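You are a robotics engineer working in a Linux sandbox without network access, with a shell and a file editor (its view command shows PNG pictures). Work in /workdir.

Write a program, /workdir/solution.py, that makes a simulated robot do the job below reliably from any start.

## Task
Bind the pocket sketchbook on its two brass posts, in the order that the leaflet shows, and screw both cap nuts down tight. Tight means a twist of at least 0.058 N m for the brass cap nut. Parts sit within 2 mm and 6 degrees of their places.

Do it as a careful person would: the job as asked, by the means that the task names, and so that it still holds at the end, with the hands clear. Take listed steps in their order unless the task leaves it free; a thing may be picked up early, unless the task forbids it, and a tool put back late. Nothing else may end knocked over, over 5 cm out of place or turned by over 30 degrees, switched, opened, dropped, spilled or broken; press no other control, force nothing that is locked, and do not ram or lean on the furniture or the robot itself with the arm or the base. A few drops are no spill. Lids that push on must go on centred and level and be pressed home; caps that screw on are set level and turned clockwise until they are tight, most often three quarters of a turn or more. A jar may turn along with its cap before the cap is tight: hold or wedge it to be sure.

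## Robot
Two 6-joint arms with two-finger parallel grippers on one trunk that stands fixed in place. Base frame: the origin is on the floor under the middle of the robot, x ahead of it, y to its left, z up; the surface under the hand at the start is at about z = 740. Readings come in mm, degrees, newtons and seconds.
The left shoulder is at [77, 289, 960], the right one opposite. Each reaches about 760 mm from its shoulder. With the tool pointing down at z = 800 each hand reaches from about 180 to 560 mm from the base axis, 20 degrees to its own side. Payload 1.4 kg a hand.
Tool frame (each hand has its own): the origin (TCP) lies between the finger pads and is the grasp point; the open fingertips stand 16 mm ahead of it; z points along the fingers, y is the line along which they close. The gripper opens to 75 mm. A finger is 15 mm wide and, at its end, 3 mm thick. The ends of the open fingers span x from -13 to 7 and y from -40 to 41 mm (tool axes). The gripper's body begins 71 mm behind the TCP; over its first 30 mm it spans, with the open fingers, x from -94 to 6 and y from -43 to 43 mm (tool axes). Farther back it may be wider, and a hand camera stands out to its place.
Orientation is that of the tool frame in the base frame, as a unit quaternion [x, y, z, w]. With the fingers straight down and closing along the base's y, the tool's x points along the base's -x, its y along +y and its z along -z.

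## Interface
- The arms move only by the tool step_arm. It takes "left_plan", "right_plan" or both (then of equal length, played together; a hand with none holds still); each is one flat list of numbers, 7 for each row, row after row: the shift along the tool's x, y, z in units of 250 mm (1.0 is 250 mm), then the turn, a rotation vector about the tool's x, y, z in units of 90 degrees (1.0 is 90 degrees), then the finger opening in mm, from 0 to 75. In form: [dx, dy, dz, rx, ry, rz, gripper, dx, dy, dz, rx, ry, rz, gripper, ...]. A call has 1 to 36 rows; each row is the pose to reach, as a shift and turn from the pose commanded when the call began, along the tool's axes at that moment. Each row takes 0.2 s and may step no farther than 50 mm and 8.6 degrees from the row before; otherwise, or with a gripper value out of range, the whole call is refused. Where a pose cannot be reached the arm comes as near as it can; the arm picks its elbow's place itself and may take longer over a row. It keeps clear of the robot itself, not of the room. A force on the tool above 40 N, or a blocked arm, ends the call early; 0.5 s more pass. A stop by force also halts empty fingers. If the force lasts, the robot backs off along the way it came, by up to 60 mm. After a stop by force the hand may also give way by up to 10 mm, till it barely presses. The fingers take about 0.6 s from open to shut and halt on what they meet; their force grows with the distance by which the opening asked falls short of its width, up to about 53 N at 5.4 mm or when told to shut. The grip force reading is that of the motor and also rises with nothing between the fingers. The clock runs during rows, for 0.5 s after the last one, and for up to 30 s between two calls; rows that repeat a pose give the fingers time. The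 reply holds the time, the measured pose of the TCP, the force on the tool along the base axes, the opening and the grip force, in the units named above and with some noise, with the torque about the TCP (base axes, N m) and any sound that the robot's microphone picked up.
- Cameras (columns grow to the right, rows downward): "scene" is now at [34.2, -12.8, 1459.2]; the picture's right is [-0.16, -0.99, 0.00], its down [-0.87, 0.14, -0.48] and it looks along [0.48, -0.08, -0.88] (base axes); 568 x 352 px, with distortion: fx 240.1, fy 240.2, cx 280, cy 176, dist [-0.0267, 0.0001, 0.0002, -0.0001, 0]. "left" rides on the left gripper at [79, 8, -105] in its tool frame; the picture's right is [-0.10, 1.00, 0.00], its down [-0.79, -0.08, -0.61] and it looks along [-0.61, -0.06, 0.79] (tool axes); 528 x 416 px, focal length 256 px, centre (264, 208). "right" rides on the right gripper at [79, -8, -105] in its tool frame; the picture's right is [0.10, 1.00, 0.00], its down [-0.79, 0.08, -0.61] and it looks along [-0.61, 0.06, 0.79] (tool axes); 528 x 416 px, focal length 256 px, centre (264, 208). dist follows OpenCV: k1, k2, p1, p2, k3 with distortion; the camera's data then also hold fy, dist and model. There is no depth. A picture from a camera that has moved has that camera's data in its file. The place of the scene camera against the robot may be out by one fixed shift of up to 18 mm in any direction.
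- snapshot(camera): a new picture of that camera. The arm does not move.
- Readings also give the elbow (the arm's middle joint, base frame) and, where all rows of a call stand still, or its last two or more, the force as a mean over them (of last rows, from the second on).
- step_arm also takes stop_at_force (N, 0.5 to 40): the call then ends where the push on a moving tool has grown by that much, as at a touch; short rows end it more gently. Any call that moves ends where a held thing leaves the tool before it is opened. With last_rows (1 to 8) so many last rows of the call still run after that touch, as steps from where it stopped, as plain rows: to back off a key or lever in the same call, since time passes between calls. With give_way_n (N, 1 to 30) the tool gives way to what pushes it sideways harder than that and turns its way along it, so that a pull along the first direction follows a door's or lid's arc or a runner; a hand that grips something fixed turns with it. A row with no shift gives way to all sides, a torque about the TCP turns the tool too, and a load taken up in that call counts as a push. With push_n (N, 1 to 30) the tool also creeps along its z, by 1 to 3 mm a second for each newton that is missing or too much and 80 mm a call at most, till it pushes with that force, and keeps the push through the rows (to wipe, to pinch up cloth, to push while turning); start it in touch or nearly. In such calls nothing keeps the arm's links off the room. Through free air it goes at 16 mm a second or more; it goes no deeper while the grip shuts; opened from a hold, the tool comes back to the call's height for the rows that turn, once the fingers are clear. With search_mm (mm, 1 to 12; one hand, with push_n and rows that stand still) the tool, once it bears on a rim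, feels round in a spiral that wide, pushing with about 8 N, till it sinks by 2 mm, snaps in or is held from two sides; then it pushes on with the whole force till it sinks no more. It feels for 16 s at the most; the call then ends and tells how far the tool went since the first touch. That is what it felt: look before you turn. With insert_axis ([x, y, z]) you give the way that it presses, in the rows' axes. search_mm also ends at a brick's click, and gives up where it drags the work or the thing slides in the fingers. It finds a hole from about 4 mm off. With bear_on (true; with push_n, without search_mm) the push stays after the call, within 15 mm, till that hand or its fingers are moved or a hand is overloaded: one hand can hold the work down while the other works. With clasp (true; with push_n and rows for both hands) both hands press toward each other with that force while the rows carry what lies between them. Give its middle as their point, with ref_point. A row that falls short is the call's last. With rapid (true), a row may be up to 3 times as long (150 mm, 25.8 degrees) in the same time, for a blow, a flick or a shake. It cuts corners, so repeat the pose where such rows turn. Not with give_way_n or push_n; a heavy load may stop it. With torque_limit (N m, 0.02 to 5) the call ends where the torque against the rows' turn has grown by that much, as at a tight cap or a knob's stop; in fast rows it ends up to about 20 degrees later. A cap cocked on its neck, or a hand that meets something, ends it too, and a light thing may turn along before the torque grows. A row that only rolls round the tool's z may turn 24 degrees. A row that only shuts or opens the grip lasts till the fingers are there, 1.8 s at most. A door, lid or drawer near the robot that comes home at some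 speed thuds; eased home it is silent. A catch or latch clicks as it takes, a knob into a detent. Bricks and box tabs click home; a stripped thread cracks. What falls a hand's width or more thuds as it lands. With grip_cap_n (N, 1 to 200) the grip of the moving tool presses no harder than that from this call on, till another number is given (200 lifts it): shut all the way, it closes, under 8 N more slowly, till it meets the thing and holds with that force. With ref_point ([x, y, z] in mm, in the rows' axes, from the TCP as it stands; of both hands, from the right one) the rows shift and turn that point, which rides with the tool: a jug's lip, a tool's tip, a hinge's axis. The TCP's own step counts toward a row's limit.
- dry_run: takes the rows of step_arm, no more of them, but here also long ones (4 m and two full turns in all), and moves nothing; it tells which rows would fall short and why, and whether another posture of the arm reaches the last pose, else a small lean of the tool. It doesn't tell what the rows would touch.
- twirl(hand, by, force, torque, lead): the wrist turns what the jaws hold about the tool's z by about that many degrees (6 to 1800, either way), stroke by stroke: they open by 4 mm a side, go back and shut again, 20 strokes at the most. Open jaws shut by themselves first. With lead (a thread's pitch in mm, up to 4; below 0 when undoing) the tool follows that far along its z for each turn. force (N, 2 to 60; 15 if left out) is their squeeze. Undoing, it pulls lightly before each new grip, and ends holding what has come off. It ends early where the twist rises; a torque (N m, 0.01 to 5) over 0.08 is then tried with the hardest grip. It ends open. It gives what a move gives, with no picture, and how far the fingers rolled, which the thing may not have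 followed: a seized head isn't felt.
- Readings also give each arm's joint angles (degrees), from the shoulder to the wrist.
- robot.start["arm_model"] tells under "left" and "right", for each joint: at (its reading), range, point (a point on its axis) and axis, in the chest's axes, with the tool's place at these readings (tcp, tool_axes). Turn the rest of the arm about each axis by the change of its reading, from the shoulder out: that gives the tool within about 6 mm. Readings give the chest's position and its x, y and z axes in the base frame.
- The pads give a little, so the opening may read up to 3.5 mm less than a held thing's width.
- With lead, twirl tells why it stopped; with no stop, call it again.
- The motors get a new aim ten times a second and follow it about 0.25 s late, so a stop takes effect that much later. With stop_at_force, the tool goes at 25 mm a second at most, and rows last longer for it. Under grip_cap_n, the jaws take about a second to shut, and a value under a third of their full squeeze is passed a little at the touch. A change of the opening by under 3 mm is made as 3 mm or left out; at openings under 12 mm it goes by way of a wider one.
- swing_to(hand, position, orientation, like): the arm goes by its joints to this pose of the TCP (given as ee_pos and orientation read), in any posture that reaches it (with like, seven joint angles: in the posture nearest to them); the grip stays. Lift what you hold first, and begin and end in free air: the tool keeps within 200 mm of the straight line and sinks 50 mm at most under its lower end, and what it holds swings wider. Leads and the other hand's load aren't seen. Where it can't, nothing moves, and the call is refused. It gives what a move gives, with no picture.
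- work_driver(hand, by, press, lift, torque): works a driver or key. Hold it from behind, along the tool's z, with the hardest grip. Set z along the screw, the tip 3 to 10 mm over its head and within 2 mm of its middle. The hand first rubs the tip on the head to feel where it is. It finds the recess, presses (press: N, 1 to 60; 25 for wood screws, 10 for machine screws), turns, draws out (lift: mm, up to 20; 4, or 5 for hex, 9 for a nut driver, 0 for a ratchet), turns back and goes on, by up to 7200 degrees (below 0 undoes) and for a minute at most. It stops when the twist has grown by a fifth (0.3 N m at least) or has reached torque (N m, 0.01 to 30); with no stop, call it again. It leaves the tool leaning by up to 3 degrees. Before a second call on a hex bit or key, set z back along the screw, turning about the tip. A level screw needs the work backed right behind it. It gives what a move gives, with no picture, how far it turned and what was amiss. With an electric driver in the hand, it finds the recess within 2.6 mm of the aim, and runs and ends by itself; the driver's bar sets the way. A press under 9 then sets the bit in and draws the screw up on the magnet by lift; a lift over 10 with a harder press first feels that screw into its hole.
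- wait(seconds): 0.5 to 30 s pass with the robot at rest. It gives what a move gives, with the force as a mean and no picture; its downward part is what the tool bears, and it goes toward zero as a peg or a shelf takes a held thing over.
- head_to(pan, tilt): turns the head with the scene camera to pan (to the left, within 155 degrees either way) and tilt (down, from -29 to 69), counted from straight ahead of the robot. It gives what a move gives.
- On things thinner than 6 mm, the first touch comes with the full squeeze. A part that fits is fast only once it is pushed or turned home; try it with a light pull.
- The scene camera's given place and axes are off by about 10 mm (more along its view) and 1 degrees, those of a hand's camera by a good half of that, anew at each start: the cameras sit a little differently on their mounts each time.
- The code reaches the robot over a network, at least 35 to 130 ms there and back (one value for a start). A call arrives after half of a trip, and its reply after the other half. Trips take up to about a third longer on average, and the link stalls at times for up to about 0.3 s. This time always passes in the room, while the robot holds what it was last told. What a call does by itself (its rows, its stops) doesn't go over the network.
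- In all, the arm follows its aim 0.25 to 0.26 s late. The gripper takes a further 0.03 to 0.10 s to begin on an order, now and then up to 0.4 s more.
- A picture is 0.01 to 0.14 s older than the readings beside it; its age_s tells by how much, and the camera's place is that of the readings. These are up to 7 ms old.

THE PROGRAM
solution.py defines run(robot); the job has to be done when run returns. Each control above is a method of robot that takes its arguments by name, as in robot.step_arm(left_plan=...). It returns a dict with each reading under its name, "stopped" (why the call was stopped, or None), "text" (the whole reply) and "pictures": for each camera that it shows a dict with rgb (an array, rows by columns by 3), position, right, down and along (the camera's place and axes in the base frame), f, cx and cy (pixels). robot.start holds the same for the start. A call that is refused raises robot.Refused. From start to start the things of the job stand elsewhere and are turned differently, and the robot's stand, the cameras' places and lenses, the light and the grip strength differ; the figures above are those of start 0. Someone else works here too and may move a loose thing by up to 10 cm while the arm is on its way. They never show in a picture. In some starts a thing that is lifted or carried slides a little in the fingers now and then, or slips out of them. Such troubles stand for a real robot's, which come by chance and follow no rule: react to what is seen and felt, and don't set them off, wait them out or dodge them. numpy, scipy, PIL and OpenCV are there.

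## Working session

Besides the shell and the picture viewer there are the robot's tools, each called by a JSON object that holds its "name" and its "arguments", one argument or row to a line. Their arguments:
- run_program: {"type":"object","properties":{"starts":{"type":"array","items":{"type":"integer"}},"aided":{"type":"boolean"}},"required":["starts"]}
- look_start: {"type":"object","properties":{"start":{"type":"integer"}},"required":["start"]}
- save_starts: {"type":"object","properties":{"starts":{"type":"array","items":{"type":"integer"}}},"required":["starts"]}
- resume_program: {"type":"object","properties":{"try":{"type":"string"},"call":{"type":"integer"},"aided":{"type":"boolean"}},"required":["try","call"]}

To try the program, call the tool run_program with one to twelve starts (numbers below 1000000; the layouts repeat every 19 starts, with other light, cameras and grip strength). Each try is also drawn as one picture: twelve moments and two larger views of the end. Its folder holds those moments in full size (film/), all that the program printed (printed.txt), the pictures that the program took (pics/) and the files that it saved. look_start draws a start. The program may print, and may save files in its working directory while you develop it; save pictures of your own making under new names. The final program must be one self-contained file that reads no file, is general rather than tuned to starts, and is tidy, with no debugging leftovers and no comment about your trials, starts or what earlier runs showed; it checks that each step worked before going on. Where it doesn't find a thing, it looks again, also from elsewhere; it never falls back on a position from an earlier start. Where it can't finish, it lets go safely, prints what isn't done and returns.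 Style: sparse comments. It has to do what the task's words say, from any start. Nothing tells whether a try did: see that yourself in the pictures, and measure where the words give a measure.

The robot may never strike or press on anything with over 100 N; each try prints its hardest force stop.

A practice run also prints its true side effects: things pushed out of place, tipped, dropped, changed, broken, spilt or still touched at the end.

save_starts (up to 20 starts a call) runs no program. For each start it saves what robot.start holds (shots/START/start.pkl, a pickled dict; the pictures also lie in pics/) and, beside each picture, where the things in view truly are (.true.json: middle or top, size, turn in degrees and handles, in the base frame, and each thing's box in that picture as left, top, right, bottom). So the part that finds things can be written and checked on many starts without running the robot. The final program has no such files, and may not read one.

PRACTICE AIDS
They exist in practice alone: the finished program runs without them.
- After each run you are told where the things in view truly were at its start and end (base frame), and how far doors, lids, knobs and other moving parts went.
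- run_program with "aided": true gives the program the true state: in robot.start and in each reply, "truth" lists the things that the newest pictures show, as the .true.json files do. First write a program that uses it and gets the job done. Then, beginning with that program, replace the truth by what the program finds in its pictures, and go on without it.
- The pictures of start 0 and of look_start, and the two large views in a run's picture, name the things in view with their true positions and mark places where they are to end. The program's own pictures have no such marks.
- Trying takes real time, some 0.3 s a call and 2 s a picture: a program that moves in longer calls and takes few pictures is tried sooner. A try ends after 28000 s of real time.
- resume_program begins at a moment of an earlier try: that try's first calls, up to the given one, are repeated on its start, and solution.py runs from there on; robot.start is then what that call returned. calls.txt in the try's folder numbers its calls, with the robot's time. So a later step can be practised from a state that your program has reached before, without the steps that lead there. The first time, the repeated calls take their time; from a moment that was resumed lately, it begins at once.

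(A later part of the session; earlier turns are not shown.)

```bash
cd /workdir; cat dev/p1_core.py dev/p2_plates.py
```

```text
"""Bind the pocket sketchbook: stack six parts on the two posts and screw both cap nuts down."""
from types import SimpleNamespace

import cv2
import numpy as np
from scipy.optimize import linear_sum_assignment
from scipy.spatial.transform import Rotation

UP = np.array([0., 0., 1.])


# ---------------------------------------------------------------- geometry (mm, degrees)

def frame(R=np.eye(3), t=(0, 0, 0)):
    M = np.eye(4)
    M[:3, :3], M[:3, 3] = R, t
    return M


def rot(v):
    return cv2.Rodrigues(np.radians(np.asarray(v, float)))[0]


def rotvec(R):
    return Rotation.from_matrix(R[:3, :3]).as_rotvec(degrees=True)


def shift(x=0, y=0, z=0):
    return frame(t=(x, y, z))


def turn(x=0, y=0, z=0):
    return frame(rot((x, y, z)))


def flat(x, y, z, yaw=0):
    return frame(rot((0, 0, yaw)), (x, y, z))


def inv(M):
    return frame(M[:3, :3].T, -M[:3, :3].T @ M[:3, 3])


def apply(M, X):
    return np.asarray(X, float) @ M[:3, :3].T + M[:3, 3]


def norm(v):
    return np.linalg.norm(v, axis=-1)


def unit(v):
    return v / np.maximum(norm(v), 1e-9)[..., None]


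def wrap(a):
    return (a + 180) % 360 - 180


def yaw_of(M):
    return np.degrees(np.arctan2(M[1, 0], M[0, 0]))


def tilt_of(M):
    return np.degrees(np.arccos(np.clip(M[2, 2], -1, 1)))


def levelled(M, z=None):
    return flat(M[0, 3], M[1, 3], M[2, 3] if z is None else z, yaw_of(M))


def twist(M):
    return np.r_[M[:3, 3], rotvec(M)]


def untwist(d):
    return frame(rot(d[3:]), d[:3])


def ramp(x, low, high):
    return np.clip((x - low) / (high - low), 0, 1)


# ---------------------------------------------------------------- edge models and their fit to a picture
# A model has a row for each edge sample: point, tangent, direction away from the plain side.

def line(a, b, out, step):
    a, b = np.asarray(a, float), np.asarray(b, float)
    n = max(1, int(round(norm(b - a) / step)))
    X = a + (np.arange(n)[:, None] + .5) / n * (b - a)
    return np.c_[X, np.tile(unit(b - a), (n, 1)), np.tile(out, (n, 1))]


def arc(centre, radius, angles, sense=1):
    a = np.radians(angles)
    radial = np.c_[np.cos(a), np.sin(a), 0 * a]
    return np.c_[centre + radius * radial, np.cross(UP, radial), sense * radial]


class View:
    """A picture, the pose of its camera, and the pixels that the hand hides."""

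    def __init__(self, pic, pose=None):
        self.f, self.centre = pic['f'], np.array([pic['cx'], pic['cy']]) - .5
        rgb = np.ascontiguousarray(pic['rgb'][..., :3], np.uint8)
        if pic.get('dist') is not None:
            K = np.array([[self.f, 0, self.centre[0]], [0, pic.get('fy', self.f), self.centre[1]], [0, 0, 1]])
            square = K.copy()
            square[1, 1] = self.f
            rgb = cv2.undistort(rgb, K, np.array(pic['dist'], float), None, square)
        self.rgb = rgb.astype(np.float32)
        self.log = np.log(self.rgb + 30)
        axes = Rotation.from_matrix(np.array([pic['right'], pic['down'], pic['along']]).T).as_matrix()
        self.given = frame(axes, pic['position'])
        self.pose = self.given if pose is None else pose
        self.hidden = np.zeros(rgb.shape[:2], np.uint8)

    def pixels(self, X):
        return X[..., :2] / np.maximum(X[..., 2:], 1) * self.f + self.centre

    def project(self, X):
        return self.pixels(apply(inv(self.pose), X))

    def ray(self, uv):
        d = (np.asarray(uv, float) - self.centre) / self.f
        return np.concatenate([d, np.ones_like(d[..., :1])], -1) @ self.pose[:3, :3].T

    def on_level(self, uv, z):
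        d = self.ray(uv)
        return self.pose[:3, 3] + d * (z - self.pose[2, 3]) / np.minimum(d[..., 2:], -1e-3)

    def sample(self, image, uv, how=cv2.INTER_LINEAR):
        shape = uv.shape[:-1]
        uv = uv.reshape(shape[0], -1, 2).astype(np.float32)
        out = cv2.remap(image, uv, None, how, borderMode=cv2.BORDER_REPLICATE)
        return out.reshape(shape + image.shape[2:])

    def sees(self, uv, hidden=None):
        h, w = self.hidden.shape
        inside = (uv[..., 0] > 2) & (uv[..., 1] > 2) & (uv[..., 0] < w - 3) & (uv[..., 1] < h - 3)
        return inside & (self.sample(self.hidden if hidden is None else hidden, uv, cv2.INTER_NEAREST) == 0)

    def cover(self, mask, X, margin):
        """Mark the convex hull of camera-frame points in a mask."""
        hull = cv2.convexHull(np.clip(self.pixels(X), -3000, 3000).round().astype(np.int32))
        cv2.fillConvexPoly(mask, hull, 1)
        cv2.polylines(mask, [hull], True, 1, 2 * margin + 1)
        return mask

    def trace(self, M, model):
        """Pixels and outward normals of a model at the camera-frame pose M."""
        X = apply(M, model[:, :3])
        uv = self.pixels(X)
        along = self.pixels(X + .1 * model[:, 3:6] @ M[:3, :3].T) - uv
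        out = self.pixels(X + .1 * model[:, 6:9] @ M[:3, :3].T) - uv
        n = unit(along[:, ::-1] * [1, -1])
        return uv, n * np.where((n * out).sum(1) < 0, -1, 1)[:, None]

    def edges(self, uv, n, reach, plain):
        """Offsets of the edges along each normal, weighted by strength and by an even surface behind them."""
        s = np.arange(-reach - plain - 1, reach + 1.6, .5)
        P = uv[:, None] + s[:, None] * n[:, None]
        side = (n[:, ::-1] * [1, -1])[:, None]
        profile = sum(self.sample(self.rgb, P + k * side, cv2.INTER_CUBIC) for k in (-1, 0, 1)) / 3
        change = profile[:, 2:] - profile[:, :-2]
        g, contrast = norm(change), norm(change / (profile[:, 1:-1] + 30))
        m = int(2 * plain) + 1
        low, mid, high, strength = g[:, m - 1:-2], g[:, m:-1], g[:, m + 1:], contrast[:, m:-1]
        behind = np.max([contrast[:, m - k:-1 - k] for k in range(4, m)], 0)
        weight = ramp(strength, .03, .13) * strength ** 2 / (strength ** 2 + 3 * behind ** 2 + 1e-9)
        weight *= (mid >= low) & (mid > high)
        offset = s[m + 1:-2] + .25 * (low - high) / np.minimum(low - 2 * mid + high, -1e-6)
        best = np.argsort(-weight, 1)[:, :4]
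        return np.take_along_axis(offset, best, 1), np.take_along_axis(weight, best, 1)

    def fit(self, M, model, reach, sigma, prior=None, hidden=None, plain=5):
        """Refine a camera-frame pose; sigma is the prior's spread along and about the model's axes.
        Returns the pose and, per sample, 1 (on an edge), 0 (not on one) or nan (out of sight)."""
        prior = M if prior is None else prior
        info = np.diag(1 / np.array(sigma, float) ** 2)
        for span, widths in ((reach, np.geomspace(reach / 1.5, .9, 7)), (2.5, (.9, .6, .45, .4, .4))):
            rows = model(M) if callable(model) else model
            uv, n = self.trace(M, rows)
            seen = self.sees(uv, hidden)
            found = np.full(len(rows), np.nan)
            if seen.sum() < 4:
                return M, found
            uv, n, X = uv[seen], n[seen], rows[seen, :3]
            offset, weight = self.edges(uv, n, span, plain)
            for width in widths:
                Xc = apply(M, X)
                r = offset - ((self.pixels(Xc) - uv) * n).sum(1)[:, None]
                w = weight * np.exp(-.5 * (r / width) ** 2)
                w /= w.sum(1, keepdims=True) + .1
                pull = np.c_[n, -(n * Xc[:, :2]).sum(1) / Xc[:, 2]] * self.f / Xc[:, 2:] @ M[:3, :3]
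                J = np.c_[pull, np.radians(np.cross(X, pull))] / (1.5 * width)
                H = J.T @ (J * w.sum(1)[:, None]) + info
                b = J.T @ (w * r).sum(1) / (1.5 * width) + info @ twist(inv(M) @ prior)
                M = M @ untwist(np.linalg.solve(H, b))
            found[seen] = ((weight > .08) & (abs(r) < .7)).any(1)
        return M, found

    def align(self, poses, model, radius, hidden=None, darker=False):
        """Of these poses, each moved about in the picture, the one that lies best on edges."""
        image = cv2.GaussianBlur(self.log, (0, 0), 1.5)
        gx, gy = cv2.Sobel(image, -1, 1, 0, scale=1 / 8), cv2.Sobel(image, -1, 0, 1, scale=1 / 8)
        steps = np.arange(-radius, radius + .1, 2.)
        moves = np.stack(np.meshgrid(steps, steps), -1).reshape(-1, 2)
        best = (-1, poses[0])
        for M in poses:
            uv, n = self.trace(M, model)
            P = uv + moves[:, None]
            g = self.sample(gx, P) * n[:, :1] + self.sample(gy, P) * n[:, 1:]
            g = g.sum(2) / 1.7 if darker else norm(g)
            seen = self.sees(P, hidden)
            score = (np.clip(g, -.1, .12) * seen).sum(1) / (seen.sum(1) + .2 * len(uv))
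            k = score.argmax()
            if score[k] > best[0]:
                depth = apply(M, model[:, :3])[:, 2].mean()
                best = score[k], shift(*moves[k] * depth / self.f) @ M
        return best[1]


def share(found):
    seen = np.isfinite(found)
    return found[seen].mean() if seen.any() else 0.
from p1_core import *  # dev
# ---------------------------------------------------------------- the flat parts
# A plate's frame: origin on its top face between the holes, x along it away from them, z up.

TABLE, BOARD, RIBS = 740., 746., 755.
POST_TOP, POST_Y, POST_R, HOLE_R, HOLE_IN = 785., 17., 2.5, 3., 11.


class Plate:
    def __init__(self, name, size, tint, tab=None):
        self.name, (self.length, self.width, self.thick), self.tab = name, size, tab
        self.tint = np.array(tint, np.float32)
        self.end = self.length - HOLE_IN
        self.mid = self.length / 2 - HOLE_IN
        w, r = self.width / 2, 3.
        rows = [line((-HOLE_IN, r - w, 0), (-HOLE_IN, w - r, 0), (-1, 0, 0), 1.5)]
        for s in (-1, 1):
            rows.append(line((r - HOLE_IN, s * w, 0), (12, s * w, 0), (0, s, 0), 1))
            rows.append(line((12, s * w, 0), (self.end - r, s * w, 0), (0, s, 0), 3))
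            rows.append(arc((r - HOLE_IN, s * (w - r), 0), r, s * np.array([110, 135, 160])))
        far = line((self.end, r - w, 0), (self.end, w - r, 0), (1, 0, 0), 2)
        if tab:
            far[:, 0] += HOLE_IN * (far[:, 1] * tab > 2)
            far = far[abs(far[:, 1] * tab - 2) > 2]
        self.outline = np.vstack(rows + [far])
        self.holes = np.vstack([arc((0, s * POST_Y, 0), HOLE_R, np.arange(0, 360, 24), -1) for s in (-1, 1)])
        self.model = self.outline if name == 'back' else np.vstack([self.outline, self.holes])
        self.box = np.array([(x, y, z) for x in (-HOLE_IN, self.end + HOLE_IN * bool(tab))
                             for y in (-w, w) for z in (0, -self.thick)])
        self.face = np.array([(x, y, 0) for x in np.linspace(8, self.end - 8, 16) for y in np.linspace(-19, 19, 6)])

    def reversed(self, M):
        return M @ flat(2 * self.mid, 0, 0, 180)


BACK = Plate('back', (160, 56, 4), (-5, 3, 2))
BLACK = Plate('black page block', (157, 54, 8), (-1.5, -1.5, -1.5))
ORANGE = Plate('orange divider', (157, 54, 3), (3, 0, -3), tab=1)
KRAFT = Plate('kraft page block', (157, 54, 8), (6, 0, -6))
PINK = Plate('pink divider', (157, 54, 3), (5, -9, 4), tab=-1)
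WHITE = Plate('white page block', (157, 54, 8), (1, 1.5, 2.5))
COVER = Plate('painted cover', (160, 56, 4), (-5, 5, 0))
ORDER = (BLACK, ORANGE, KRAFT, PINK, WHITE, COVER)


def hsv(rgb):
    out = cv2.cvtColor(np.asarray(rgb, np.float32).reshape(-1, 1, 3) / 255, cv2.COLOR_RGB2HSV)
    return np.moveaxis(out.reshape(np.shape(rgb)), -1, 0)


def looks_like(plate, view, M):
    """0 to 1: how well the colours at this camera-frame pose suit the plate."""
    uv = view.pixels(apply(M, plate.face))
    rgb = view.sample(view.rgb, uv)[view.sees(uv)]
    if len(rgb) < 20:
        return 0.
    h, s, v = hsv(rgb)

    def hue(centre, width):
        return ramp(abs(wrap(h - centre)), width + 8, width)

    if plate in (BACK, COVER):
        green = np.mean(hue(175, 60) * ramp(s, .1, .2))
        spread = np.percentile(abs(wrap(h - np.median(h))), 70)
        return ramp(green, .25, .55) * (ramp(spread, 12, 6) if plate is BACK else ramp(spread, 6, 12))
    if plate is BLACK:
        return np.mean(ramp(s * v, .12, .06) * ramp(v, .6, .45))
    if plate is WHITE:
        return np.mean(ramp(s, .4, .15) * ramp(v, .25, .5))
    if plate is PINK:
        return np.mean(hue(335, 30) * ramp(s, .05, .2))
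    warm = np.mean(hue(34, 16) * ramp(s, .15, .25))
    strong = np.median(s + .5 * np.maximum(v - .9, 0))
    orange = .5 + .5 * np.tanh((strong - .56) / .2)
    return warm * ramp(strong, .22, .34) * (.3 + .7 * (orange if plate is ORANGE else 1 - orange))


def rectangles(view, tint, size, centre, radius, step, count=6, yaws=range(0, 180, 4)):
    """Level rectangles that stand out from their surroundings in this tint: (score, pose of the middle)."""
    image = np.dstack([cv2.GaussianBlur(view.log @ tint, (0, 0), .7), 1 - view.hidden.astype(np.float32)])
    K = np.array([[view.f, 0, view.centre[0]], [0, view.f, view.centre[1]], [0, 0, 1]])
    a, b = (int(round(v / 2 / step)) for v in size)
    r = int(radius / step)
    n = r + a + 8
    d = max(2, int(round(4.5 / step)))

    def part(image, x, y):
        return image[n - r + y:n + r + 1 + y, n - r + x:n + r + 1 + x]

    found = []
    for yaw in yaws:
        grid = flat(*centre, yaw) @ shift(-n * step, -n * step)
        H = K @ (inv(view.pose) @ grid)[:3, [0, 1, 3]] * [step, step, 1]
        top = cv2.warpPerspective(image, H, (2 * n + 1,) * 2, flags=cv2.INTER_LINEAR | cv2.WARP_INVERSE_MAP)
        top[..., 1] = top[..., 1] > .99
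        top[..., 0] *= top[..., 1]
        along, across = cv2.blur(top, (a - 2, 2)), cv2.blur(top, (2, 2 * b - 4))
        sides = [(along, x, s * (b - d), x, s * (b + d)) for x in (-a // 2, a // 2) for s in (-1, 1)]
        sides += [(across, s * (a - d - 1), 0, s * (a + d + 1), 0) for s in (-1, 1)]
        total, weight, worst = 0, 0, 1
        for strip, x0, y0, x1, y1 in sides:
            inner, outer = part(strip, x0, y0), part(strip, x1, y1)
            seen = np.minimum(inner[..., 1], outer[..., 1]) > .3
            step_up = np.tanh(inner[..., 0] / (inner[..., 1] + 1e-6) - outer[..., 0] / (outer[..., 1] + 1e-6))
            total, weight = total + step_up * seen, weight + seen
            worst = np.minimum(worst, np.where(seen, step_up, .5))
        score = cv2.GaussianBlur((.6 * total / (weight + .5) + .4 * worst).astype(np.float32) * (weight > 3), (0, 0), 1.2)
        for _ in range(count):
            _, best, _, (x, y) = cv2.minMaxLoc(score)
            found.append((best, flat(*centre, yaw) @ shift((x - r) * step, (y - r) * step)))
            cv2.circle(score, (x, y), b, -1, -1)
    kept = []
    for score, M in sorted(found, key=lambda item: -item[0]):
        if score > .1 and all(norm(M[:2, 3] - other[:2, 3]) > size[1] / 2 for _, other in kept):
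            kept.append((score, M))
    return kept[:count]


def candidates(view, plate, centre, radius, step):
    """Likely level poses of a plate, best first; which end has the holes is left open."""
    out = []
    for score, M in rectangles(view, plate.tint, (plate.length, plate.width), centre, radius, step):
        M = M @ shift(-plate.mid)
        out.append((score * looks_like(plate, view, inv(view.pose) @ M), M))
    return sorted((c for c in out if c[0] > .1), key=lambda c: -c[0])


def posts(height):
    """Outline of both posts over a face that lies this far under their tips."""
    def model(M):
        eye, rows = inv(M)[:3, 3], []
        for s in (-1, 1):
            foot = np.array([0, s * POST_Y, 0])
            away = np.degrees(np.arctan2(foot[1] - eye[1], -eye[0]))
            rim = foot + (height - 1.2) * UP
            rows.append(arc(rim, POST_R - .2, away + np.arange(-80, 81, 20)))
            for side in (-90, 90):
                out = rot((0, 0, away + side))[:, 0]
                rows.append(line(foot + POST_R * out + 2 * UP, rim + POST_R * out, out, 2))
        rows = np.vstack(rows)
        rows[:, 6:] *= -1
        return rows
    return model


def hide_posts(view, M, height, mask):
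    for s in (-1, 1):
        ring = arc((0, s * POST_Y, 0), POST_R, np.arange(0, 360, 45))[:, :3]
        view.cover(mask, apply(M, np.vstack([ring, ring + height * UP])), 2)
    return mask


def end_marks(view, plate, M):
    """How much of the holes (or posts) shows at the origin's end; nan where that end is out of sight."""
    if plate is BACK:
        found = view.fit(M, posts(POST_TOP - TABLE - BACK.thick), 3, (.5, .5, .5, 1.5, 1.5, .3), plain=3)[1]
    else:
        found = view.fit(M, plate.holes, 2.5, (.5, .5, .1, .1, .1, .3), plain=3)[1]
    return share(found) if np.isfinite(found).mean() > .4 else np.nan


def settle(view, plate, guess, radius=10, leaning=False):
    """Fit a plate near a world pose, either way round: (quality, camera-frame pose, evidence for its way round)."""
    M = inv(view.pose) @ guess @ shift(plate.mid)
    tilts = [(a, b) for a in (-12, 0, 12) for b in (-7, 0, 7)] if leaning else [(0, 0)]
    poses = [M @ shift(z=z) @ turn(a, b, c) @ shift(-plate.mid)
             for z in (-10, 0, 10) for c in (-2.5, 0, 2.5) for a, b in tilts]
    M = view.align(poses, plate.outline[plate.outline[:, 0] <= plate.end][::3], radius)
    spread = (10, 10, 10, 6, 6, 5) if leaning else (10, 10, 10, 2, 2, 5)
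    x = plate.outline[:, 0]
    weight = np.where(x >= plate.end, 1.5, np.where(x < 12, .5, 1))
    ways = []
    for start in (M, plate.reversed(M)):
        N = view.fit(start, plate.outline, 5, spread)[0]
        N, found = view.fit(N, plate.model, 3, spread, prior=start)
        found = found[:len(x)]
        seen = np.isfinite(found)
        quality = np.sum(found[seen] * weight[seen]) / max(weight[seen].sum(), .6 * weight.sum())
        ways.append((quality * min(1, 2.5 * looks_like(plate, view, N)), N, end_marks(view, plate, N)))
    marks = np.nan_to_num([w[2] for w in ways], nan=.35) + [w[0] for w in ways]
    quality, N, _ = ways[int(marks[1] > marks[0] + .05)]
    return quality, N, np.ptp(marks)


def spot(view, plate, centre, radius, leaning=False):
    """Search a picture for a plate; gives a list of what settle gives, the likeliest first."""
    found = [settle(view, plate, M, 6, leaning) for _, M in candidates(view, plate, centre, radius, 2.5)[:2]]
    return sorted((f for f in found if f[0] > .6), key=lambda f: -f[0] - looks_like(plate, view, f[1]))


# ---------------------------------------------------------------- the nuts
# A nut's frame: origin in its middle, z toward its closed end.

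NUT_R, NUT_END, NUT_HALF, NUT_WALL = 7.5, 6.2, 6., 4.7
NUT_SHAPE = np.vstack([arc(s * z * UP, r, np.arange(0, 360, 10))[:, :3]
                       for r, z in ((NUT_END, NUT_HALF), (NUT_R, NUT_WALL)) for s in (-1, 1)])
AXES = np.array([rot((0, 0, a)) @ rot((0, t, 0)) @ UP for t in range(0, 91, 6)
                 for a in np.linspace(0, 360, 1 + int(60 * np.sin(np.radians(t))), endpoint=False)])


def nut_outline(M):
    """The nut's silhouette as a camera at this relative pose sees it."""
    X = apply(M, NUT_SHAPE)
    V = NUT_SHAPE[cv2.convexHull((1000 * X[:, :2] / X[:, 2:]).astype(np.float32), returnPoints=False).ravel()]
    V = np.vstack([V, V[:1]])
    ray = unit(inv(M)[:3, 3])
    run = np.r_[0, np.cumsum(norm(np.cross(np.diff(V, axis=0), ray)))]
    at = np.linspace(0, run[-1], 48, endpoint=False)
    P, Q, R = (np.c_[[np.interp(at + d, run, V[:, k], period=run[-1]) for k in range(3)]].T for d in (0, -.3, .3))
    return np.c_[P, unit(R - Q), unit(np.outer(P @ ray, ray) - P)]


NUT = SimpleNamespace(name='nut', width=2 * NUT_R, thick=NUT_HALF, box=NUT_SHAPE)


def yellowness(view):
    return np.log(cv2.GaussianBlur(view.rgb, (0, 0), .6) + 10) @ np.float32([.7, 1.3, -2])


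def brass_spots(view):
    """Round spots of a nut's size that are yellower than all around them: (strength, world point)."""
    log, yellow = np.log(cv2.GaussianBlur(view.rgb, (0, 0), .6) + 10), yellowness(view)
    painted = ramp(log[..., 1] - log[..., 0] + np.maximum(log[..., 2] - log[..., 1], 0), .2, .35)
    spots = []
    for r in (3, 4, 5, 7, 9, 12, 16):
        disc, wide, wider = (cv2.getStructuringElement(cv2.MORPH_ELLIPSE, (2 * int(k * r) + 1,) * 2) for k in (1, 1.5, 2))
        filled = cv2.morphologyEx(yellow, cv2.MORPH_CLOSE, disc)
        top = np.tanh(2 * cv2.morphologyEx(filled, cv2.MORPH_TOPHAT, wide))
        ring = wider - np.pad(wide, (len(wider) - len(wide)) // 2)
        score = cv2.filter2D(top, -1, disc / disc.sum()) - cv2.filter2D(1.5 * top + painted, -1, ring / ring.sum())
        for v, u in np.argwhere((score > .4) & (score == cv2.dilate(score, wide)) & (view.hidden == 0)):
            X = view.on_level((u, v), BOARD + 3)
            if .75 < NUT_R * view.f / apply(inv(view.pose), X)[2] / r < 1.4:
                spots.append((score[v, u], X))
    kept = []
    for score, X in sorted(spots, key=lambda item: -item[0]):
        if all(norm(X - other) > 12 for _, other in kept):
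            kept.append((score, X))
    return kept


class Sighting:
    """A loose nut near a world point, in one picture: its middle, and the misfit of each of the AXES."""

    def __init__(self, view, X):
        self.view, self.ray = view, unit(X - view.pose[:3, 3])
        across = unit(np.cross(self.ray, view.pose[:3, 0]))
        spokes = np.array([rot(a * self.ray) @ across for a in np.arange(0, 360, 7.5)])
        radii, yellow = np.arange(2, 15, .15), yellowness(view)
        for spread in (8, 8, 4, 3, 3):
            uv = view.project(X + radii[:, None] * spokes[:, None])
            fall = -cv2.GaussianBlur(np.gradient(view.sample(yellow, uv, cv2.INTER_CUBIC), axis=1), (0, 0), 3, sigmaY=.5)
            fall = np.maximum(fall, 0) * np.exp(-((radii - 8.1) / spread) ** 2) + 1e-9
            rgb = cv2.GaussianBlur(view.sample(view.rgb, uv, cv2.INTER_CUBIC), (0, 0), 1.5, sigmaY=.5)
            r = radii[(fall * norm(np.gradient(rgb, axis=1)) ** (spread < 8)).argmax(1)]
            weight = np.minimum(fall.max(1) / np.median(fall.max(1)), 1) * view.sees(uv[:, radii < 10]).all(1)
            weight, odd, d = weight * np.roll(weight, 24), (r - np.roll(r, 24)) / 2, np.zeros(3)
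            for _ in range(5):
                w = weight / (1 + ((odd - spokes @ d) / .5) ** 2)
                d = np.linalg.lstsq(spokes * w[:, None], odd * w, rcond=1e-3)[0]
            X = X + d
        self.X, self.ray = X, unit(X - view.pose[:3, 3])
        along = abs(AXES @ spokes.T)
        support = np.maximum(*(a * np.sqrt(1 - along ** 2) + b * along for a, b in ((NUT_R, NUT_WALL), (NUT_END, NUT_HALF))))
        miss = r - spokes @ d - (support[:, None] / np.maximum(spokes @ spokes.T, 1e-3)).min(2)
        size = np.median(miss, 1)
        outline = (np.log1p(((miss - size[:, None]) / .2) ** 2) @ weight + 9) / (weight.sum() + 1) + (size / .8) ** 2
        rim, normal = self.end_face(AXES, NUT_END, np.arange(-70, 71, 10))
        inner, outer = (view.sample(view.log, view.project(rim + k * normal), cv2.INTER_CUBIC) for k in (-.5, .5))
        contrast = np.sqrt(norm(inner - outer)).mean(1) + 1e-9
        self.misfit = outline + 2 * (1 - contrast / contrast.max())

    def end_face(self, axes, radius, angles):
        """For each axis, points of a circle on the end that shows, and the circle's normals in the picture."""
        facing = axes * np.where(axes @ self.ray > 0, -1, 1)[:, None]
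        side = unit(np.cross(facing, self.ray))
        a = np.radians(angles)[:, None]
        out = np.cos(a) * np.cross(facing, side)[:, None] + np.sin(a) * side[:, None]
        return self.X + NUT_HALF * facing[:, None] + radius * out, unit(np.cross(np.cross(facing[:, None], out), self.ray))

    def closed_end(self, axis):
        """Evidence that the axis points to the closed end: the open one shows a dark bore."""
        bore, ring = (np.median(self.view.sample(self.view.rgb.sum(2), self.view.project(
            self.end_face(axis[None], radius, np.arange(0, 360, 30))[0]))) for radius in (1, 4.5))
        LOG('  end', axis @ self.ray, bore / ring)  # dev
        return -np.sign(axis @ self.ray) * ramp(abs(axis @ self.ray), .25, .6) * np.clip(bore / ring - .8, -.2, .2)
```

```bash
cd /workdir; cat dev/p3_arm.py dev/p4_table.py
```

```text
from p2_plates import *  # dev
# ---------------------------------------------------------------- an arm with its camera

DOWN = turn(y=180)
FRICTION = np.array([.17, .34, .24, .22, .2, .17])
SWING = np.array([.9, 1.2, -1, 1.2, .7, .7])
# Corners of a finger's outline in the tool frame, y counted outward from its pad.
FINGER = np.array([(5.6, .1, 16), (6.5, 2.6, 16), (6.7, 7.45, -11.5), (7, 21.2, -45), (-6.8, -.1, 14.1), (-49.6, 2, -36)])
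FINGER_ROOT = np.array([(7, 0, -62), (7, 27, -62), (-70, 0, -62)])
BODY = np.array([(x, y, z) for x in (8, -94) for y in (-75, 75) for z in (-56, -75)], float)

HAND = np.array([(0, 0, 10), (85, 0, -110), (-44, 0, -110), (-44, 0, -200)], float)
NUDGES = sorted(((d, a) for d in range(-80, 81, 10) for a in range(0, 21, 5)), key=lambda n: abs(n[0]) + 3 * n[1])


class Trouble(Exception):
    """A step did not work out."""


def finger_outline(opening):
    rows = []
    for s in (-1, 1):
        V = (FINGER + (0, opening / 2, 0)) * (1, s, 1)
        for a, b, out, step in ((0, 1, (1, 0, 1), .8), (1, 2, (0, s, 0), 2.8), (2, 3, (0, s, 0), 3),
                                (0, 4, (0, -s, 0), 3), (4, 5, (0, -s, 0), 4)):
            rows.append(line(V[a], V[b], out, step))
    return np.vstack(rows)


def hand_pose(x, y, z, yaw=0, lean=0):
    """Tool pose with the fingers down, leaning away from the camera's side."""
    return flat(x, y, z, yaw) @ turn(y=-lean) @ DOWN


class Link:
    """The robot and its latest readings."""

    def __init__(self, robot):
        self.robot, self.now = robot, robot.start

    def call(self, name, **args):
        reply = getattr(self.robot, name)(**args)
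        if 'left_ee_pos' in reply:
            self.now = reply
        return reply

    def openings(self):
        return np.array([self.now['left_opening'], self.now['right_opening']])


class Arm:
    def __init__(self, link, side):
        self.link, self.side, self.sign = link, side, 1 if side == 'left' else -1
        start = link.robot.start
        model = start['arm_model'][side]
        chest = frame(np.array(start['chest axes']).T, start['chest position'])
        base, shoulder, _, elbow, pitch, sway, roll = apply(chest, model['point'])
        tool = chest @ frame(np.array(model['tool_axes']).T, model['tcp'])
        wrist = roll + tool[:3, 2] * ((sway - roll) @ tool[:3, 2])
        self.base, self.offset = np.r_[base[:2], shoulder[2]], norm((shoulder - base)[:2])
        self.links = norm(elbow - shoulder), norm(pitch - elbow), norm(wrist - pitch)
        self.wrist = apply(inv(tool), wrist)
        self.slack, self.trail, self.strokes = np.zeros(6), -.7 * np.sign(SWING) * FRICTION, 0
        self.lack = np.zeros(6)
        self.grip = min(75., self.read('opening'))
        self.mount = inv(self.reading()) @ View(start['pictures'][side]).given
        self.eye = self.mount
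        self.aim, self.halt, self.load, self.held = self.reading(), None, None, None
        self.samples, self.gains = [], None
        self.calibrated = self.holding_down = False

    def read(self, name):
        return self.link.now[f'{self.side}_{name}']

    def holds(self):
        return self.load is not None and abs(self.read('opening') - self.load.width) < 4.5

    def reading(self):
        return frame(Rotation.from_quat(self.read('orientation')).as_matrix(), self.read('ee_pos'))

    # Joints: azimuth, upper arm's rise, elbow bend, wrist bend, wrist sway, roll.
    def joints(self, M):
        a, b, c = self.links
        w = apply(M, self.wrist) - self.base
        azimuth = np.degrees(np.arctan2(w[1], w[0]))
        R = rot((0, 0, -azimuth)) @ M[:3, :3] @ DOWN[:3, :3]
        lean, sway, roll = -np.arctan2(R[0, 2], R[2, 2]), -np.arcsin(R[1, 2]), np.arctan2(R[1, 0], R[1, 1])
        r, z = np.hypot(w[0], w[1]) - self.offset - c * np.sin(lean), w[2] + c * np.cos(lean)
        bend = np.arccos(np.clip((r * r + z * z - a * a - b * b) / (2 * a * b), -1, 1))
        rise = np.arctan2(z, r) + np.arctan2(b * np.sin(bend), a + b * np.cos(bend))
        return np.r_[azimuth, np.degrees([rise, bend, rise - bend - lean + np.pi / 2, sway, roll])]

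    def forward(self, q):
        a, b, c = self.links
        angles = np.radians([q[1], q[1] - q[2], q[1] - q[2] - q[3]])
        w = (self.offset + np.cos(angles) @ self.links, 0, np.sin(angles) @ self.links)
        lean = q[1] - q[2] - q[3] + 90
        return (flat(*self.base, q[0]) @ shift(*w) @ turn(y=-lean) @ turn(x=q[4]) @ turn(z=q[5]) @ DOWN
                @ shift(*-self.wrist))

    def room(self, M):
        """About the degrees left to the nearest joint limit, or to the robot's own stand."""
        q = self.joints(M)
        tip, camera, body, wrist = apply(M, HAND)
        clear = min(tip[0] - 205, body[0] - 230, wrist[0] - 205, max(camera[0] - 186, camera[2] - 860),
                    norm((camera - self.base)[:2]) - 80)
        return min(q[2] - 14, 152 - q[2], 100 - q[3], 75 - abs(q[4]), 116 - abs(q[5]), clear / 1.5)

    def access(self, M):
        return min(self.room(M), self.room(M @ shift(z=-30)))

    def reachable(self, M):
        """This pose, or the nearest one that the arm can take."""
        out = unit((M[:3, 3] - self.base) * (1, 1, 0))
        near = (frame(rot(a * np.cross(out, UP)) @ M[:3, :3], M[:3, 3] + d * out) for d, a in NUDGES)
        return next((N for N in near if self.room(N) > 0), M)

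    def azimuth(self, X):
        return np.degrees(np.arctan2(X[1] - self.base[1], X[0] - self.base[0]))

    # The true tool is tilted and lies higher or lower than read; level things in the pictures tell by how much.
    def error_basis(self, q):
        M = self.forward(q)
        columns = []
        for j in range(1, 5):
            N = self.forward(q + np.eye(6)[j])
            columns.append(np.r_[rotvec(N @ inv(M))[:2], N[2, 3] - M[2, 3]])
        stretch = (norm(M[:2, 3] - self.base[:2]) - 400) / 200
        columns = [k * c for k, c in zip((.8, .8, 2, 2), columns)] + [.5 * stretch * c for c in columns[:3]]
        columns += [.7 * np.r_[M[:2, k], 0] for k in (0, 1)] + [(.3, 0, 0), (0, .3, 0), (0, 0, 3)]
        return np.array(columns).T

    def covariance(self, a, b):
        gap = norm((a[0] - b[0]) / (40, 20, 30, 25, 15, 40))
        return a[1] @ b[1].T + np.diag([.4, .4, 1.2]) ** 2 * np.exp(-gap)

    def learn(self, q, tilt, height, noise):
        """Take in a measured error of the corrected pose at these joint angles."""
        sample = (q, self.error_basis(q), self.error(q) + np.r_[tilt, height], np.array([.25, .25, .8]) * noise)
        self.samples = [s for s in self.samples if norm(s[0] - q) > 5][-39:] + [sample]
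        K = np.block([[self.covariance(a, b) for b in self.samples] for a in self.samples])
        K += np.diag(np.concatenate([s[3] for s in self.samples]) ** 2)
        self.gains = np.linalg.solve(K, np.concatenate([s[2] for s in self.samples]))

    def error(self, q):
        if not self.samples:
            return np.zeros(3)
        here = q, self.error_basis(q)
        return np.hstack([self.covariance(here, s) for s in self.samples]) @ self.gains

    def corrected(self, M, sense=1):
        e = sense * self.error(self.joints(M))
        return frame(rot((e[0], e[1], 0)) @ M[:3, :3], M[:3, 3] + e[2] * UP)

    def pose(self):
        return self.corrected(self.reading())

    def look(self):
        view = View(self.link.call('snapshot', camera=self.side)['pictures'][self.side])
        view.tool = frame(view.given[:3, :3] @ self.mount[:3, :3].T, self.read('ee_pos'))
        view.pose = self.corrected(view.tool) @ self.eye
        for s in (-1, 1):
            V = (np.vstack([FINGER, FINGER_ROOT]) + (0, self.read('opening') / 2, 0)) * (1, s, 1)
            for part in (V[[0, 1, 2, 4, 5]], V[2:]):
                view.cover(view.hidden, apply(inv(self.eye), part), 3)
        view.cover(view.hidden, apply(inv(self.eye), BODY), 3)
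        REC(self, view)  # dev
        return view

    def level_by(self, view, *faces):
        """Correct the true pose by level faces, each a camera-frame pose and a known height."""
        tool = view.pose @ inv(self.eye)
        poses = [(view.pose @ M, height) for M, height in faces]
        normal = unit(np.median([W[:3, 2] for W, _ in poses], 0))
        rise = np.median([height + (tool - W)[:3, 3] @ normal for W, height in poses]) - tool[2, 3]
        tilt = np.degrees(np.cross(normal, UP))[:2]
        LOG('  level', self.side, tilt, rise, 'had', self.error(self.joints(view.tool)))  # dev
        self.learn(self.joints(view.tool), tilt, rise, (min(norm(M[:3, 3]) for M, _ in faces) / 150) ** 1.5)
        view.pose = self.corrected(view.tool) @ self.eye

    def calibrate(self, view):
        """Find the camera's true place on the hand from the outline of the open fingers; gives a new picture."""
        view.hidden[:] = 0
        model, nominal = finger_outline(self.read('opening')), inv(self.mount)
        M = view.align([shift(z=z) @ nominal for z in range(-21, 22, 3)], model, 34, darker=True)
        M, found = view.fit(M, model, 5, (6, 6, 6, .4, .4, .4), prior=nominal)
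        LOG('calibrate', self.side, share(found), twist(M @ self.mount))  # dev
        if share(found) > .86:
            self.eye, self.calibrated = inv(M), True
        return self.look()

    def step(self, poses, **options):
        """Command these poses, a row each; tells whether all were run."""
        self.halt, alarms = None, 0
        while poses and not self.halt:
            count = len(poses) if len(poses) <= 30 else 24
            plan, openings = [], self.link.openings()
            for M in poses[:count]:
                d = twist(inv(self.aim) @ M)
                plan += [*d[:3] / 250, *d[3:] / 90, self.grip]
            reply = self.link.call('step_arm', **{f'{self.side}_plan': [float(v) for v in plan]}, **options)
            self.halt = reply['stopped'] or next((v for k, v in reply.items() if 'out of reach' in k), None)
            self.aim = self.reading() if self.halt else poses[count - 1]
            if self.halt: LOG('  HALT', self.halt, openings, self.link.openings())  # dev
            # One layer of a clamped stack may lose touch with a pad while the grip still holds.
            if 'left the tool' in str(self.halt) and abs(self.link.openings() - openings).max() < 2 and alarms < 6:
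                self.halt, alarms = None, alarms + 1
                count = np.argmin([norm(twist(inv(self.aim) @ M)) for M in poses[:count]])
            poses = poses[count:]
        self.slack = np.clip(self.joints(self.aim) - self.joints(self.reading()), -2.2 * FRICTION, 2.2 * FRICTION)
        return not self.halt

    def run(self, rows):
        if not self.step([self.forward(q) for q in rows]):
            raise Trouble(f'the {self.side} arm was stopped: {self.halt}')

    def move(self, goal, speed=30., **options):
        """Move the true tool to a pose, leading each joint by its friction; speed is in mm a row."""
        q0, q1 = self.joints(self.reading()), self.joints(self.corrected(goal, -1))
        lead = np.where(abs(q1 - q0) > .04, np.sign(q1 - q0) * FRICTION, self.slack)
        qa, qb = q0 + self.slack, q1 + lead
        A, B = self.forward(qa), self.forward(qb)
        size = max(norm(B[:3, 3] - A[:3, 3]) / speed, norm(rotvec(inv(A) @ B)) / 5.5, abs(qb - qa)[5] / 6.5)
        n = int(size) + 1
        marks = np.r_[.3 / n, np.arange(1, n) / n, 1 - np.array([.45, .15, 0, 0]) / n]
        self.aim = A
        return self.step([frame(self.forward(qa + t * (qb - qa))[:3, :3], A[:3, 3] + t * (B - A)[:3, 3])
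                          for t in marks], **options)

    def go(self, goal, speed=30., within=4.):
        """Move through free air and make sure of getting there."""
        for _ in range(3):
            self.move(goal, speed)
            if self.halt and self.link.now['stopped']:
                raise Trouble(f'the {self.side} arm was stopped: {self.halt}')
            miss = twist(inv(goal) @ self.pose())
            if norm(miss[:3]) + norm(miss[3:]) < within:
                return
        if norm(miss[:3]) + norm(miss[3:]) > within + 6:
            raise Trouble(f'the {self.side} arm does not reach its goal')

    def stroke(self, goal, size=1.):
        """Come down slowly on a pose, each joint always from the same side, and learn how far they trail."""
        q = self.joints(self.corrected(goal, -1))
        self.strokes = self.strokes * (norm(q - self.joints(self.reading())) < 12)
        start, q = self.joints(self.aim), q + self.trail
        top = q + size * SWING
        n = int(max(abs(top - start).max() / 2.5, 1)) + 1
        rows = [start + (top - start) * k / n for k in range(1, n + 1)]
        self.run(rows + [q + t * size * SWING for t in (1, .7, .45, .25, .1, .04, 0, 0)])
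        self.strokes = min(self.strokes + 1, 4)
        self.trail += (np.clip(q - self.joints(self.reading()), -.9, .9) - self.trail) / (self.strokes + .3)

    def plunge(self, start, depth, **options):
        """After a stroke, go on from this pose straight down, a millimetre a row."""
        first = self.forward(self.joints(self.corrected(start, -1)) + self.trail)
        return self.step([shift(z=-d) @ first for d in (*np.linspace(1, depth, int(depth)), depth, depth)], **options)

    def follow(self, poses, free=False):
        """Keep the true tool on a path that begins where it is; in free air, learn what the joints lack."""
        q = np.array([self.joints(self.corrected(M, -1)) for M in poses])
        rows = list(q + self.lack + FRICTION * np.tanh(np.gradient(q, axis=0) / .08))
        self.run(rows + rows[-1:])
        if free:
            self.lack += .5 * np.clip(q[-1] - self.joints(self.reading()), -.6, .6)

    def fingers(self, opening, force=None):
        self.grip = opening
        self.step([self.aim] * (3 if force else 1), **({'grip_cap_n': force} if force else {}))
        return self.read('opening')
from p3_arm import *  # dev
# ---------------------------------------------------------------- what lies where

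BOARD_SIZE, BOARD_LEAD, CELL = (300., 250.), 33., 4.


def corners(M, x0, x1, half):
    return apply(M, [(x0, -half, 0), (x1, -half, 0), (x1, half, 0), (x0, half, 0)])[:, :2]


class Table:
    """World poses of the plates, places of the loose nuts, and how far the nut on each post has been turned."""

    def __init__(self):
        self.stack, self.places, self.nuts = [BACK], {}, []
        self.boards, self.ribs, self.known = [], [], []
        self.seen, self.spots = [], []
        self.turns, self.tight = {}, set()

    def height(self):
        return TABLE + sum(plate.thick for plate in self.stack)

    def book(self):
        return levelled(self.places[BACK], self.height())

    def loose(self):
        return [plate for plate in ORDER if plate not in self.stack]

    def middle(self, plate):
        return apply(self.places[plate], (plate.mid, 0, 0))

    def on_board(self, X, margin=0.):
        return any((abs(apply(inv(B), X)[:2]) < np.array(BOARD_SIZE) / 2 + margin).all() for B in self.boards)

    def floor(self, X):
        return BOARD if self.on_board(X) else TABLE

    def rest(self, plate, W):
        """Height of the face of a plate that lies flat at this pose."""
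        X = apply(W, (plate.mid, 0, 0))
        if plate is self.stack[-1]:
            return self.height()
        if not self.boards or any(norm((X - M[:3, 3])[:2]) < 30 for M in self.ribs) and X[2] - plate.thick > RIBS - 7:
            return RIBS + plate.thick
        return self.floor(X) + plate.thick

    def absorb(self, arm, view):
        """Note all that a picture from high up shows."""
        centre = view.on_level((view.centre[0], view.centre[1] - 70), RIBS)[:2]
        found = []
        for plate in self.stack[-1:] + self.loose():
            z = self.height() if plate in self.stack else RIBS + plate.thick - 6 * bool(self.boards)
            for quality, M, way in spot(view, plate, (*centre, z), 270, leaning=bool(self.boards)):
                found.append((quality * (.3 + .7 * looks_like(plate, view, M)), plate, M, way, quality))
        flat_ones = [(M, self.rest(plate, view.pose @ M)) for score, plate, M, _, quality in found
                     if quality > .88 and score > .6 and norm(M[:3, 3]) < 480]
        if flat_ones and not self.boards:
            arm.level_by(view, *flat_ones)
        for score, plate, M, way, _ in found:
            NOTE(view, 'seen', M=M, rows=plate.model)  # dev
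            near = 1 / (1 + (norm(apply(M, (plate.mid, 0, 0))) / 450) ** 4)
            self.seen.append((score * near, score, plate, view.pose @ M, way))
        self.spots += [(score / (1 + (norm(X - view.pose[:3, 3]) / 520) ** 4), X, id(view)) for score, X in brass_spots(view)]

    def resolve(self):
        """Share the sightings out among the plates; tells whether all were found."""
        plates, groups = self.stack[-1:] + self.loose(), []
        for sighting in sorted(self.seen, key=lambda s: -s[0]):
            X = apply(sighting[3], (sighting[2].mid, 0, 0))
            group = min(groups, key=lambda g: norm((g[0] - X)[:2]), default=None)
            if group and norm((group[0] - X)[:2]) < 45:
                group[1].append(sighting)
            elif abs(X[2] - RIBS) < 40 and abs(X[1]) < 560 and X[0] < 680:
                groups.append((X, [sighting]))
        votes = np.array([[sum(s[0] for s in members if s[2] is plate) for plate in plates]
                          for _, members in groups]).reshape(-1, len(plates))
        merit = votes / (votes.max(1, keepdims=True) + .3)
        missing = set(plates)
        for i, j in zip(*linear_sum_assignment(-merit)):
            if merit[i, j] > .25:
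                plate = plates[j]
                LOG('  found', plate.name, groups[i][0].round(), merit[i, j])  # dev
                members = [s for s in groups[i][1] if s[2] is plate]
                W = members[0][3]
                if sum(s[0] * s[4] * (s[3][:3, 0] @ W[:3, 0]) for s in members) < 0:
                    W = plate.reversed(W)
                self.put(plate, W)
                missing.remove(plate)
        if not missing and not self.boards:
            self.lay_boards()
        self.resolve_nuts()
        return not missing

    def put(self, plate, W):
        """Note a plate's pose; a layer of the book stays the way round that it was."""
        if plate in self.stack[1:] and W[:3, 0] @ self.places[BACK][:3, 0] < 0:
            W = plate.reversed(W)
        if plate in self.stack:
            self.places[BACK] = levelled(W, TABLE + BACK.thick)
        else:
            self.places[plate] = levelled(W, self.rest(plate, W))
        return W

    def lay_boards(self):
        """The parts lie side by side toward the far end of their two boards."""
        plates = sorted(ORDER, key=lambda plate: self.middle(plate)[1])
        for three in (plates[:3], plates[3:]):
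            yaw = np.median([wrap(2 * yaw_of(self.places[plate])) / 2 for plate in three])
            M = flat(*np.median([self.middle(plate) for plate in three], 0)[:2], BOARD, yaw)
            self.boards.append(M @ shift(-BOARD_LEAD))
            self.ribs += [M @ shift(y=y) for y in (-85, 0, 85)]
            self.known.append(corners(self.boards[-1], -BOARD_SIZE[0] / 2, BOARD_SIZE[0] / 2, BOARD_SIZE[1] / 2))
        self.known.append(corners(self.places[BACK], -HOLE_IN, BACK.end, BACK.width / 2))
        self.known = cv2.convexHull(np.vstack(self.known).astype(np.float32))

    def resolve_nuts(self):
        groups = []
        for score, X, source in sorted(self.spots, key=lambda s: -s[0]):
            group = next((g for g in groups if norm(g[1] - X) < 45 and source not in g[2]), None)
            if group:
                group[0] += score ** 3 / 2
                group[2].append(source)
            else:
                groups.append([score ** 3, X, [source]])
        for group in groups:
            X = group[1]
            if len(self.known):
                group[0] *= ramp(cv2.pointPolygonTest(self.known, tuple(X[:2]), True), -170, -60)
                group[0] *= ramp(max(B[0, 3] for B in self.boards) + 200 - X[0], 0, 70)
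            for plate, W in self.places.items():
                if (abs(apply(inv(W), X)[:2] - (plate.mid, 0)) < (plate.length / 2, plate.width / 2)).all():
                    group[0] *= .1
        groups.sort(key=lambda g: -g[0])
        LOG('nuts', *['%.2f@%d,%d' % (g[0], *g[1][:2]) for g in groups[:6]])  # dev
        self.nuts = [np.r_[X[:2], self.floor(X) + NUT_HALF] for score, X, _ in groups[:5] if score > .06]

    def relief(self, ignored):
        """Height map of everything but one thing, and the map of the ground known to be table."""
        z, known = np.full((400, 400), TABLE, np.float32), np.zeros((400, 400), np.uint8)
        shapes = [(corners(B, -BOARD_SIZE[0] / 2, BOARD_SIZE[0] / 2, BOARD_SIZE[1] / 2), BOARD) for B in self.boards]
        shapes += [(corners(M, -60, 60, 20), RIBS) for M in self.ribs]
        shapes += [(corners(W, -HOLE_IN, plate.box[:, 0].max(), plate.width / 2), POST_TOP + 9 if plate is BACK else W[2, 3])
                   for plate, W in self.places.items() if plate is not ignored]
        shapes += [(corners(shift(*X), -9, 9, 9), X[2] + NUT_R) for X in self.nuts[:2 - len(self.turns)] if X is not ignored]
        for shape, height in shapes:
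            cv2.fillConvexPoly(z, cells(shape), height)
        cv2.fillConvexPoly(known, cells(self.known), 1)
        return z, grown(known, 12)


def cells(points):
    return ((np.asarray(points)[..., :2] + (400, 800)) / CELL).round().astype(np.int32)


def grown(grid, margin):
    return cv2.dilate(grid, cv2.getStructuringElement(cv2.MORPH_ELLIPSE, (2 * int(margin / CELL) + 1,) * 2))


def under(grid, points):
    at = np.clip(cells(points), 0, 399)
    return grid[at[..., 1], at[..., 0]]
```

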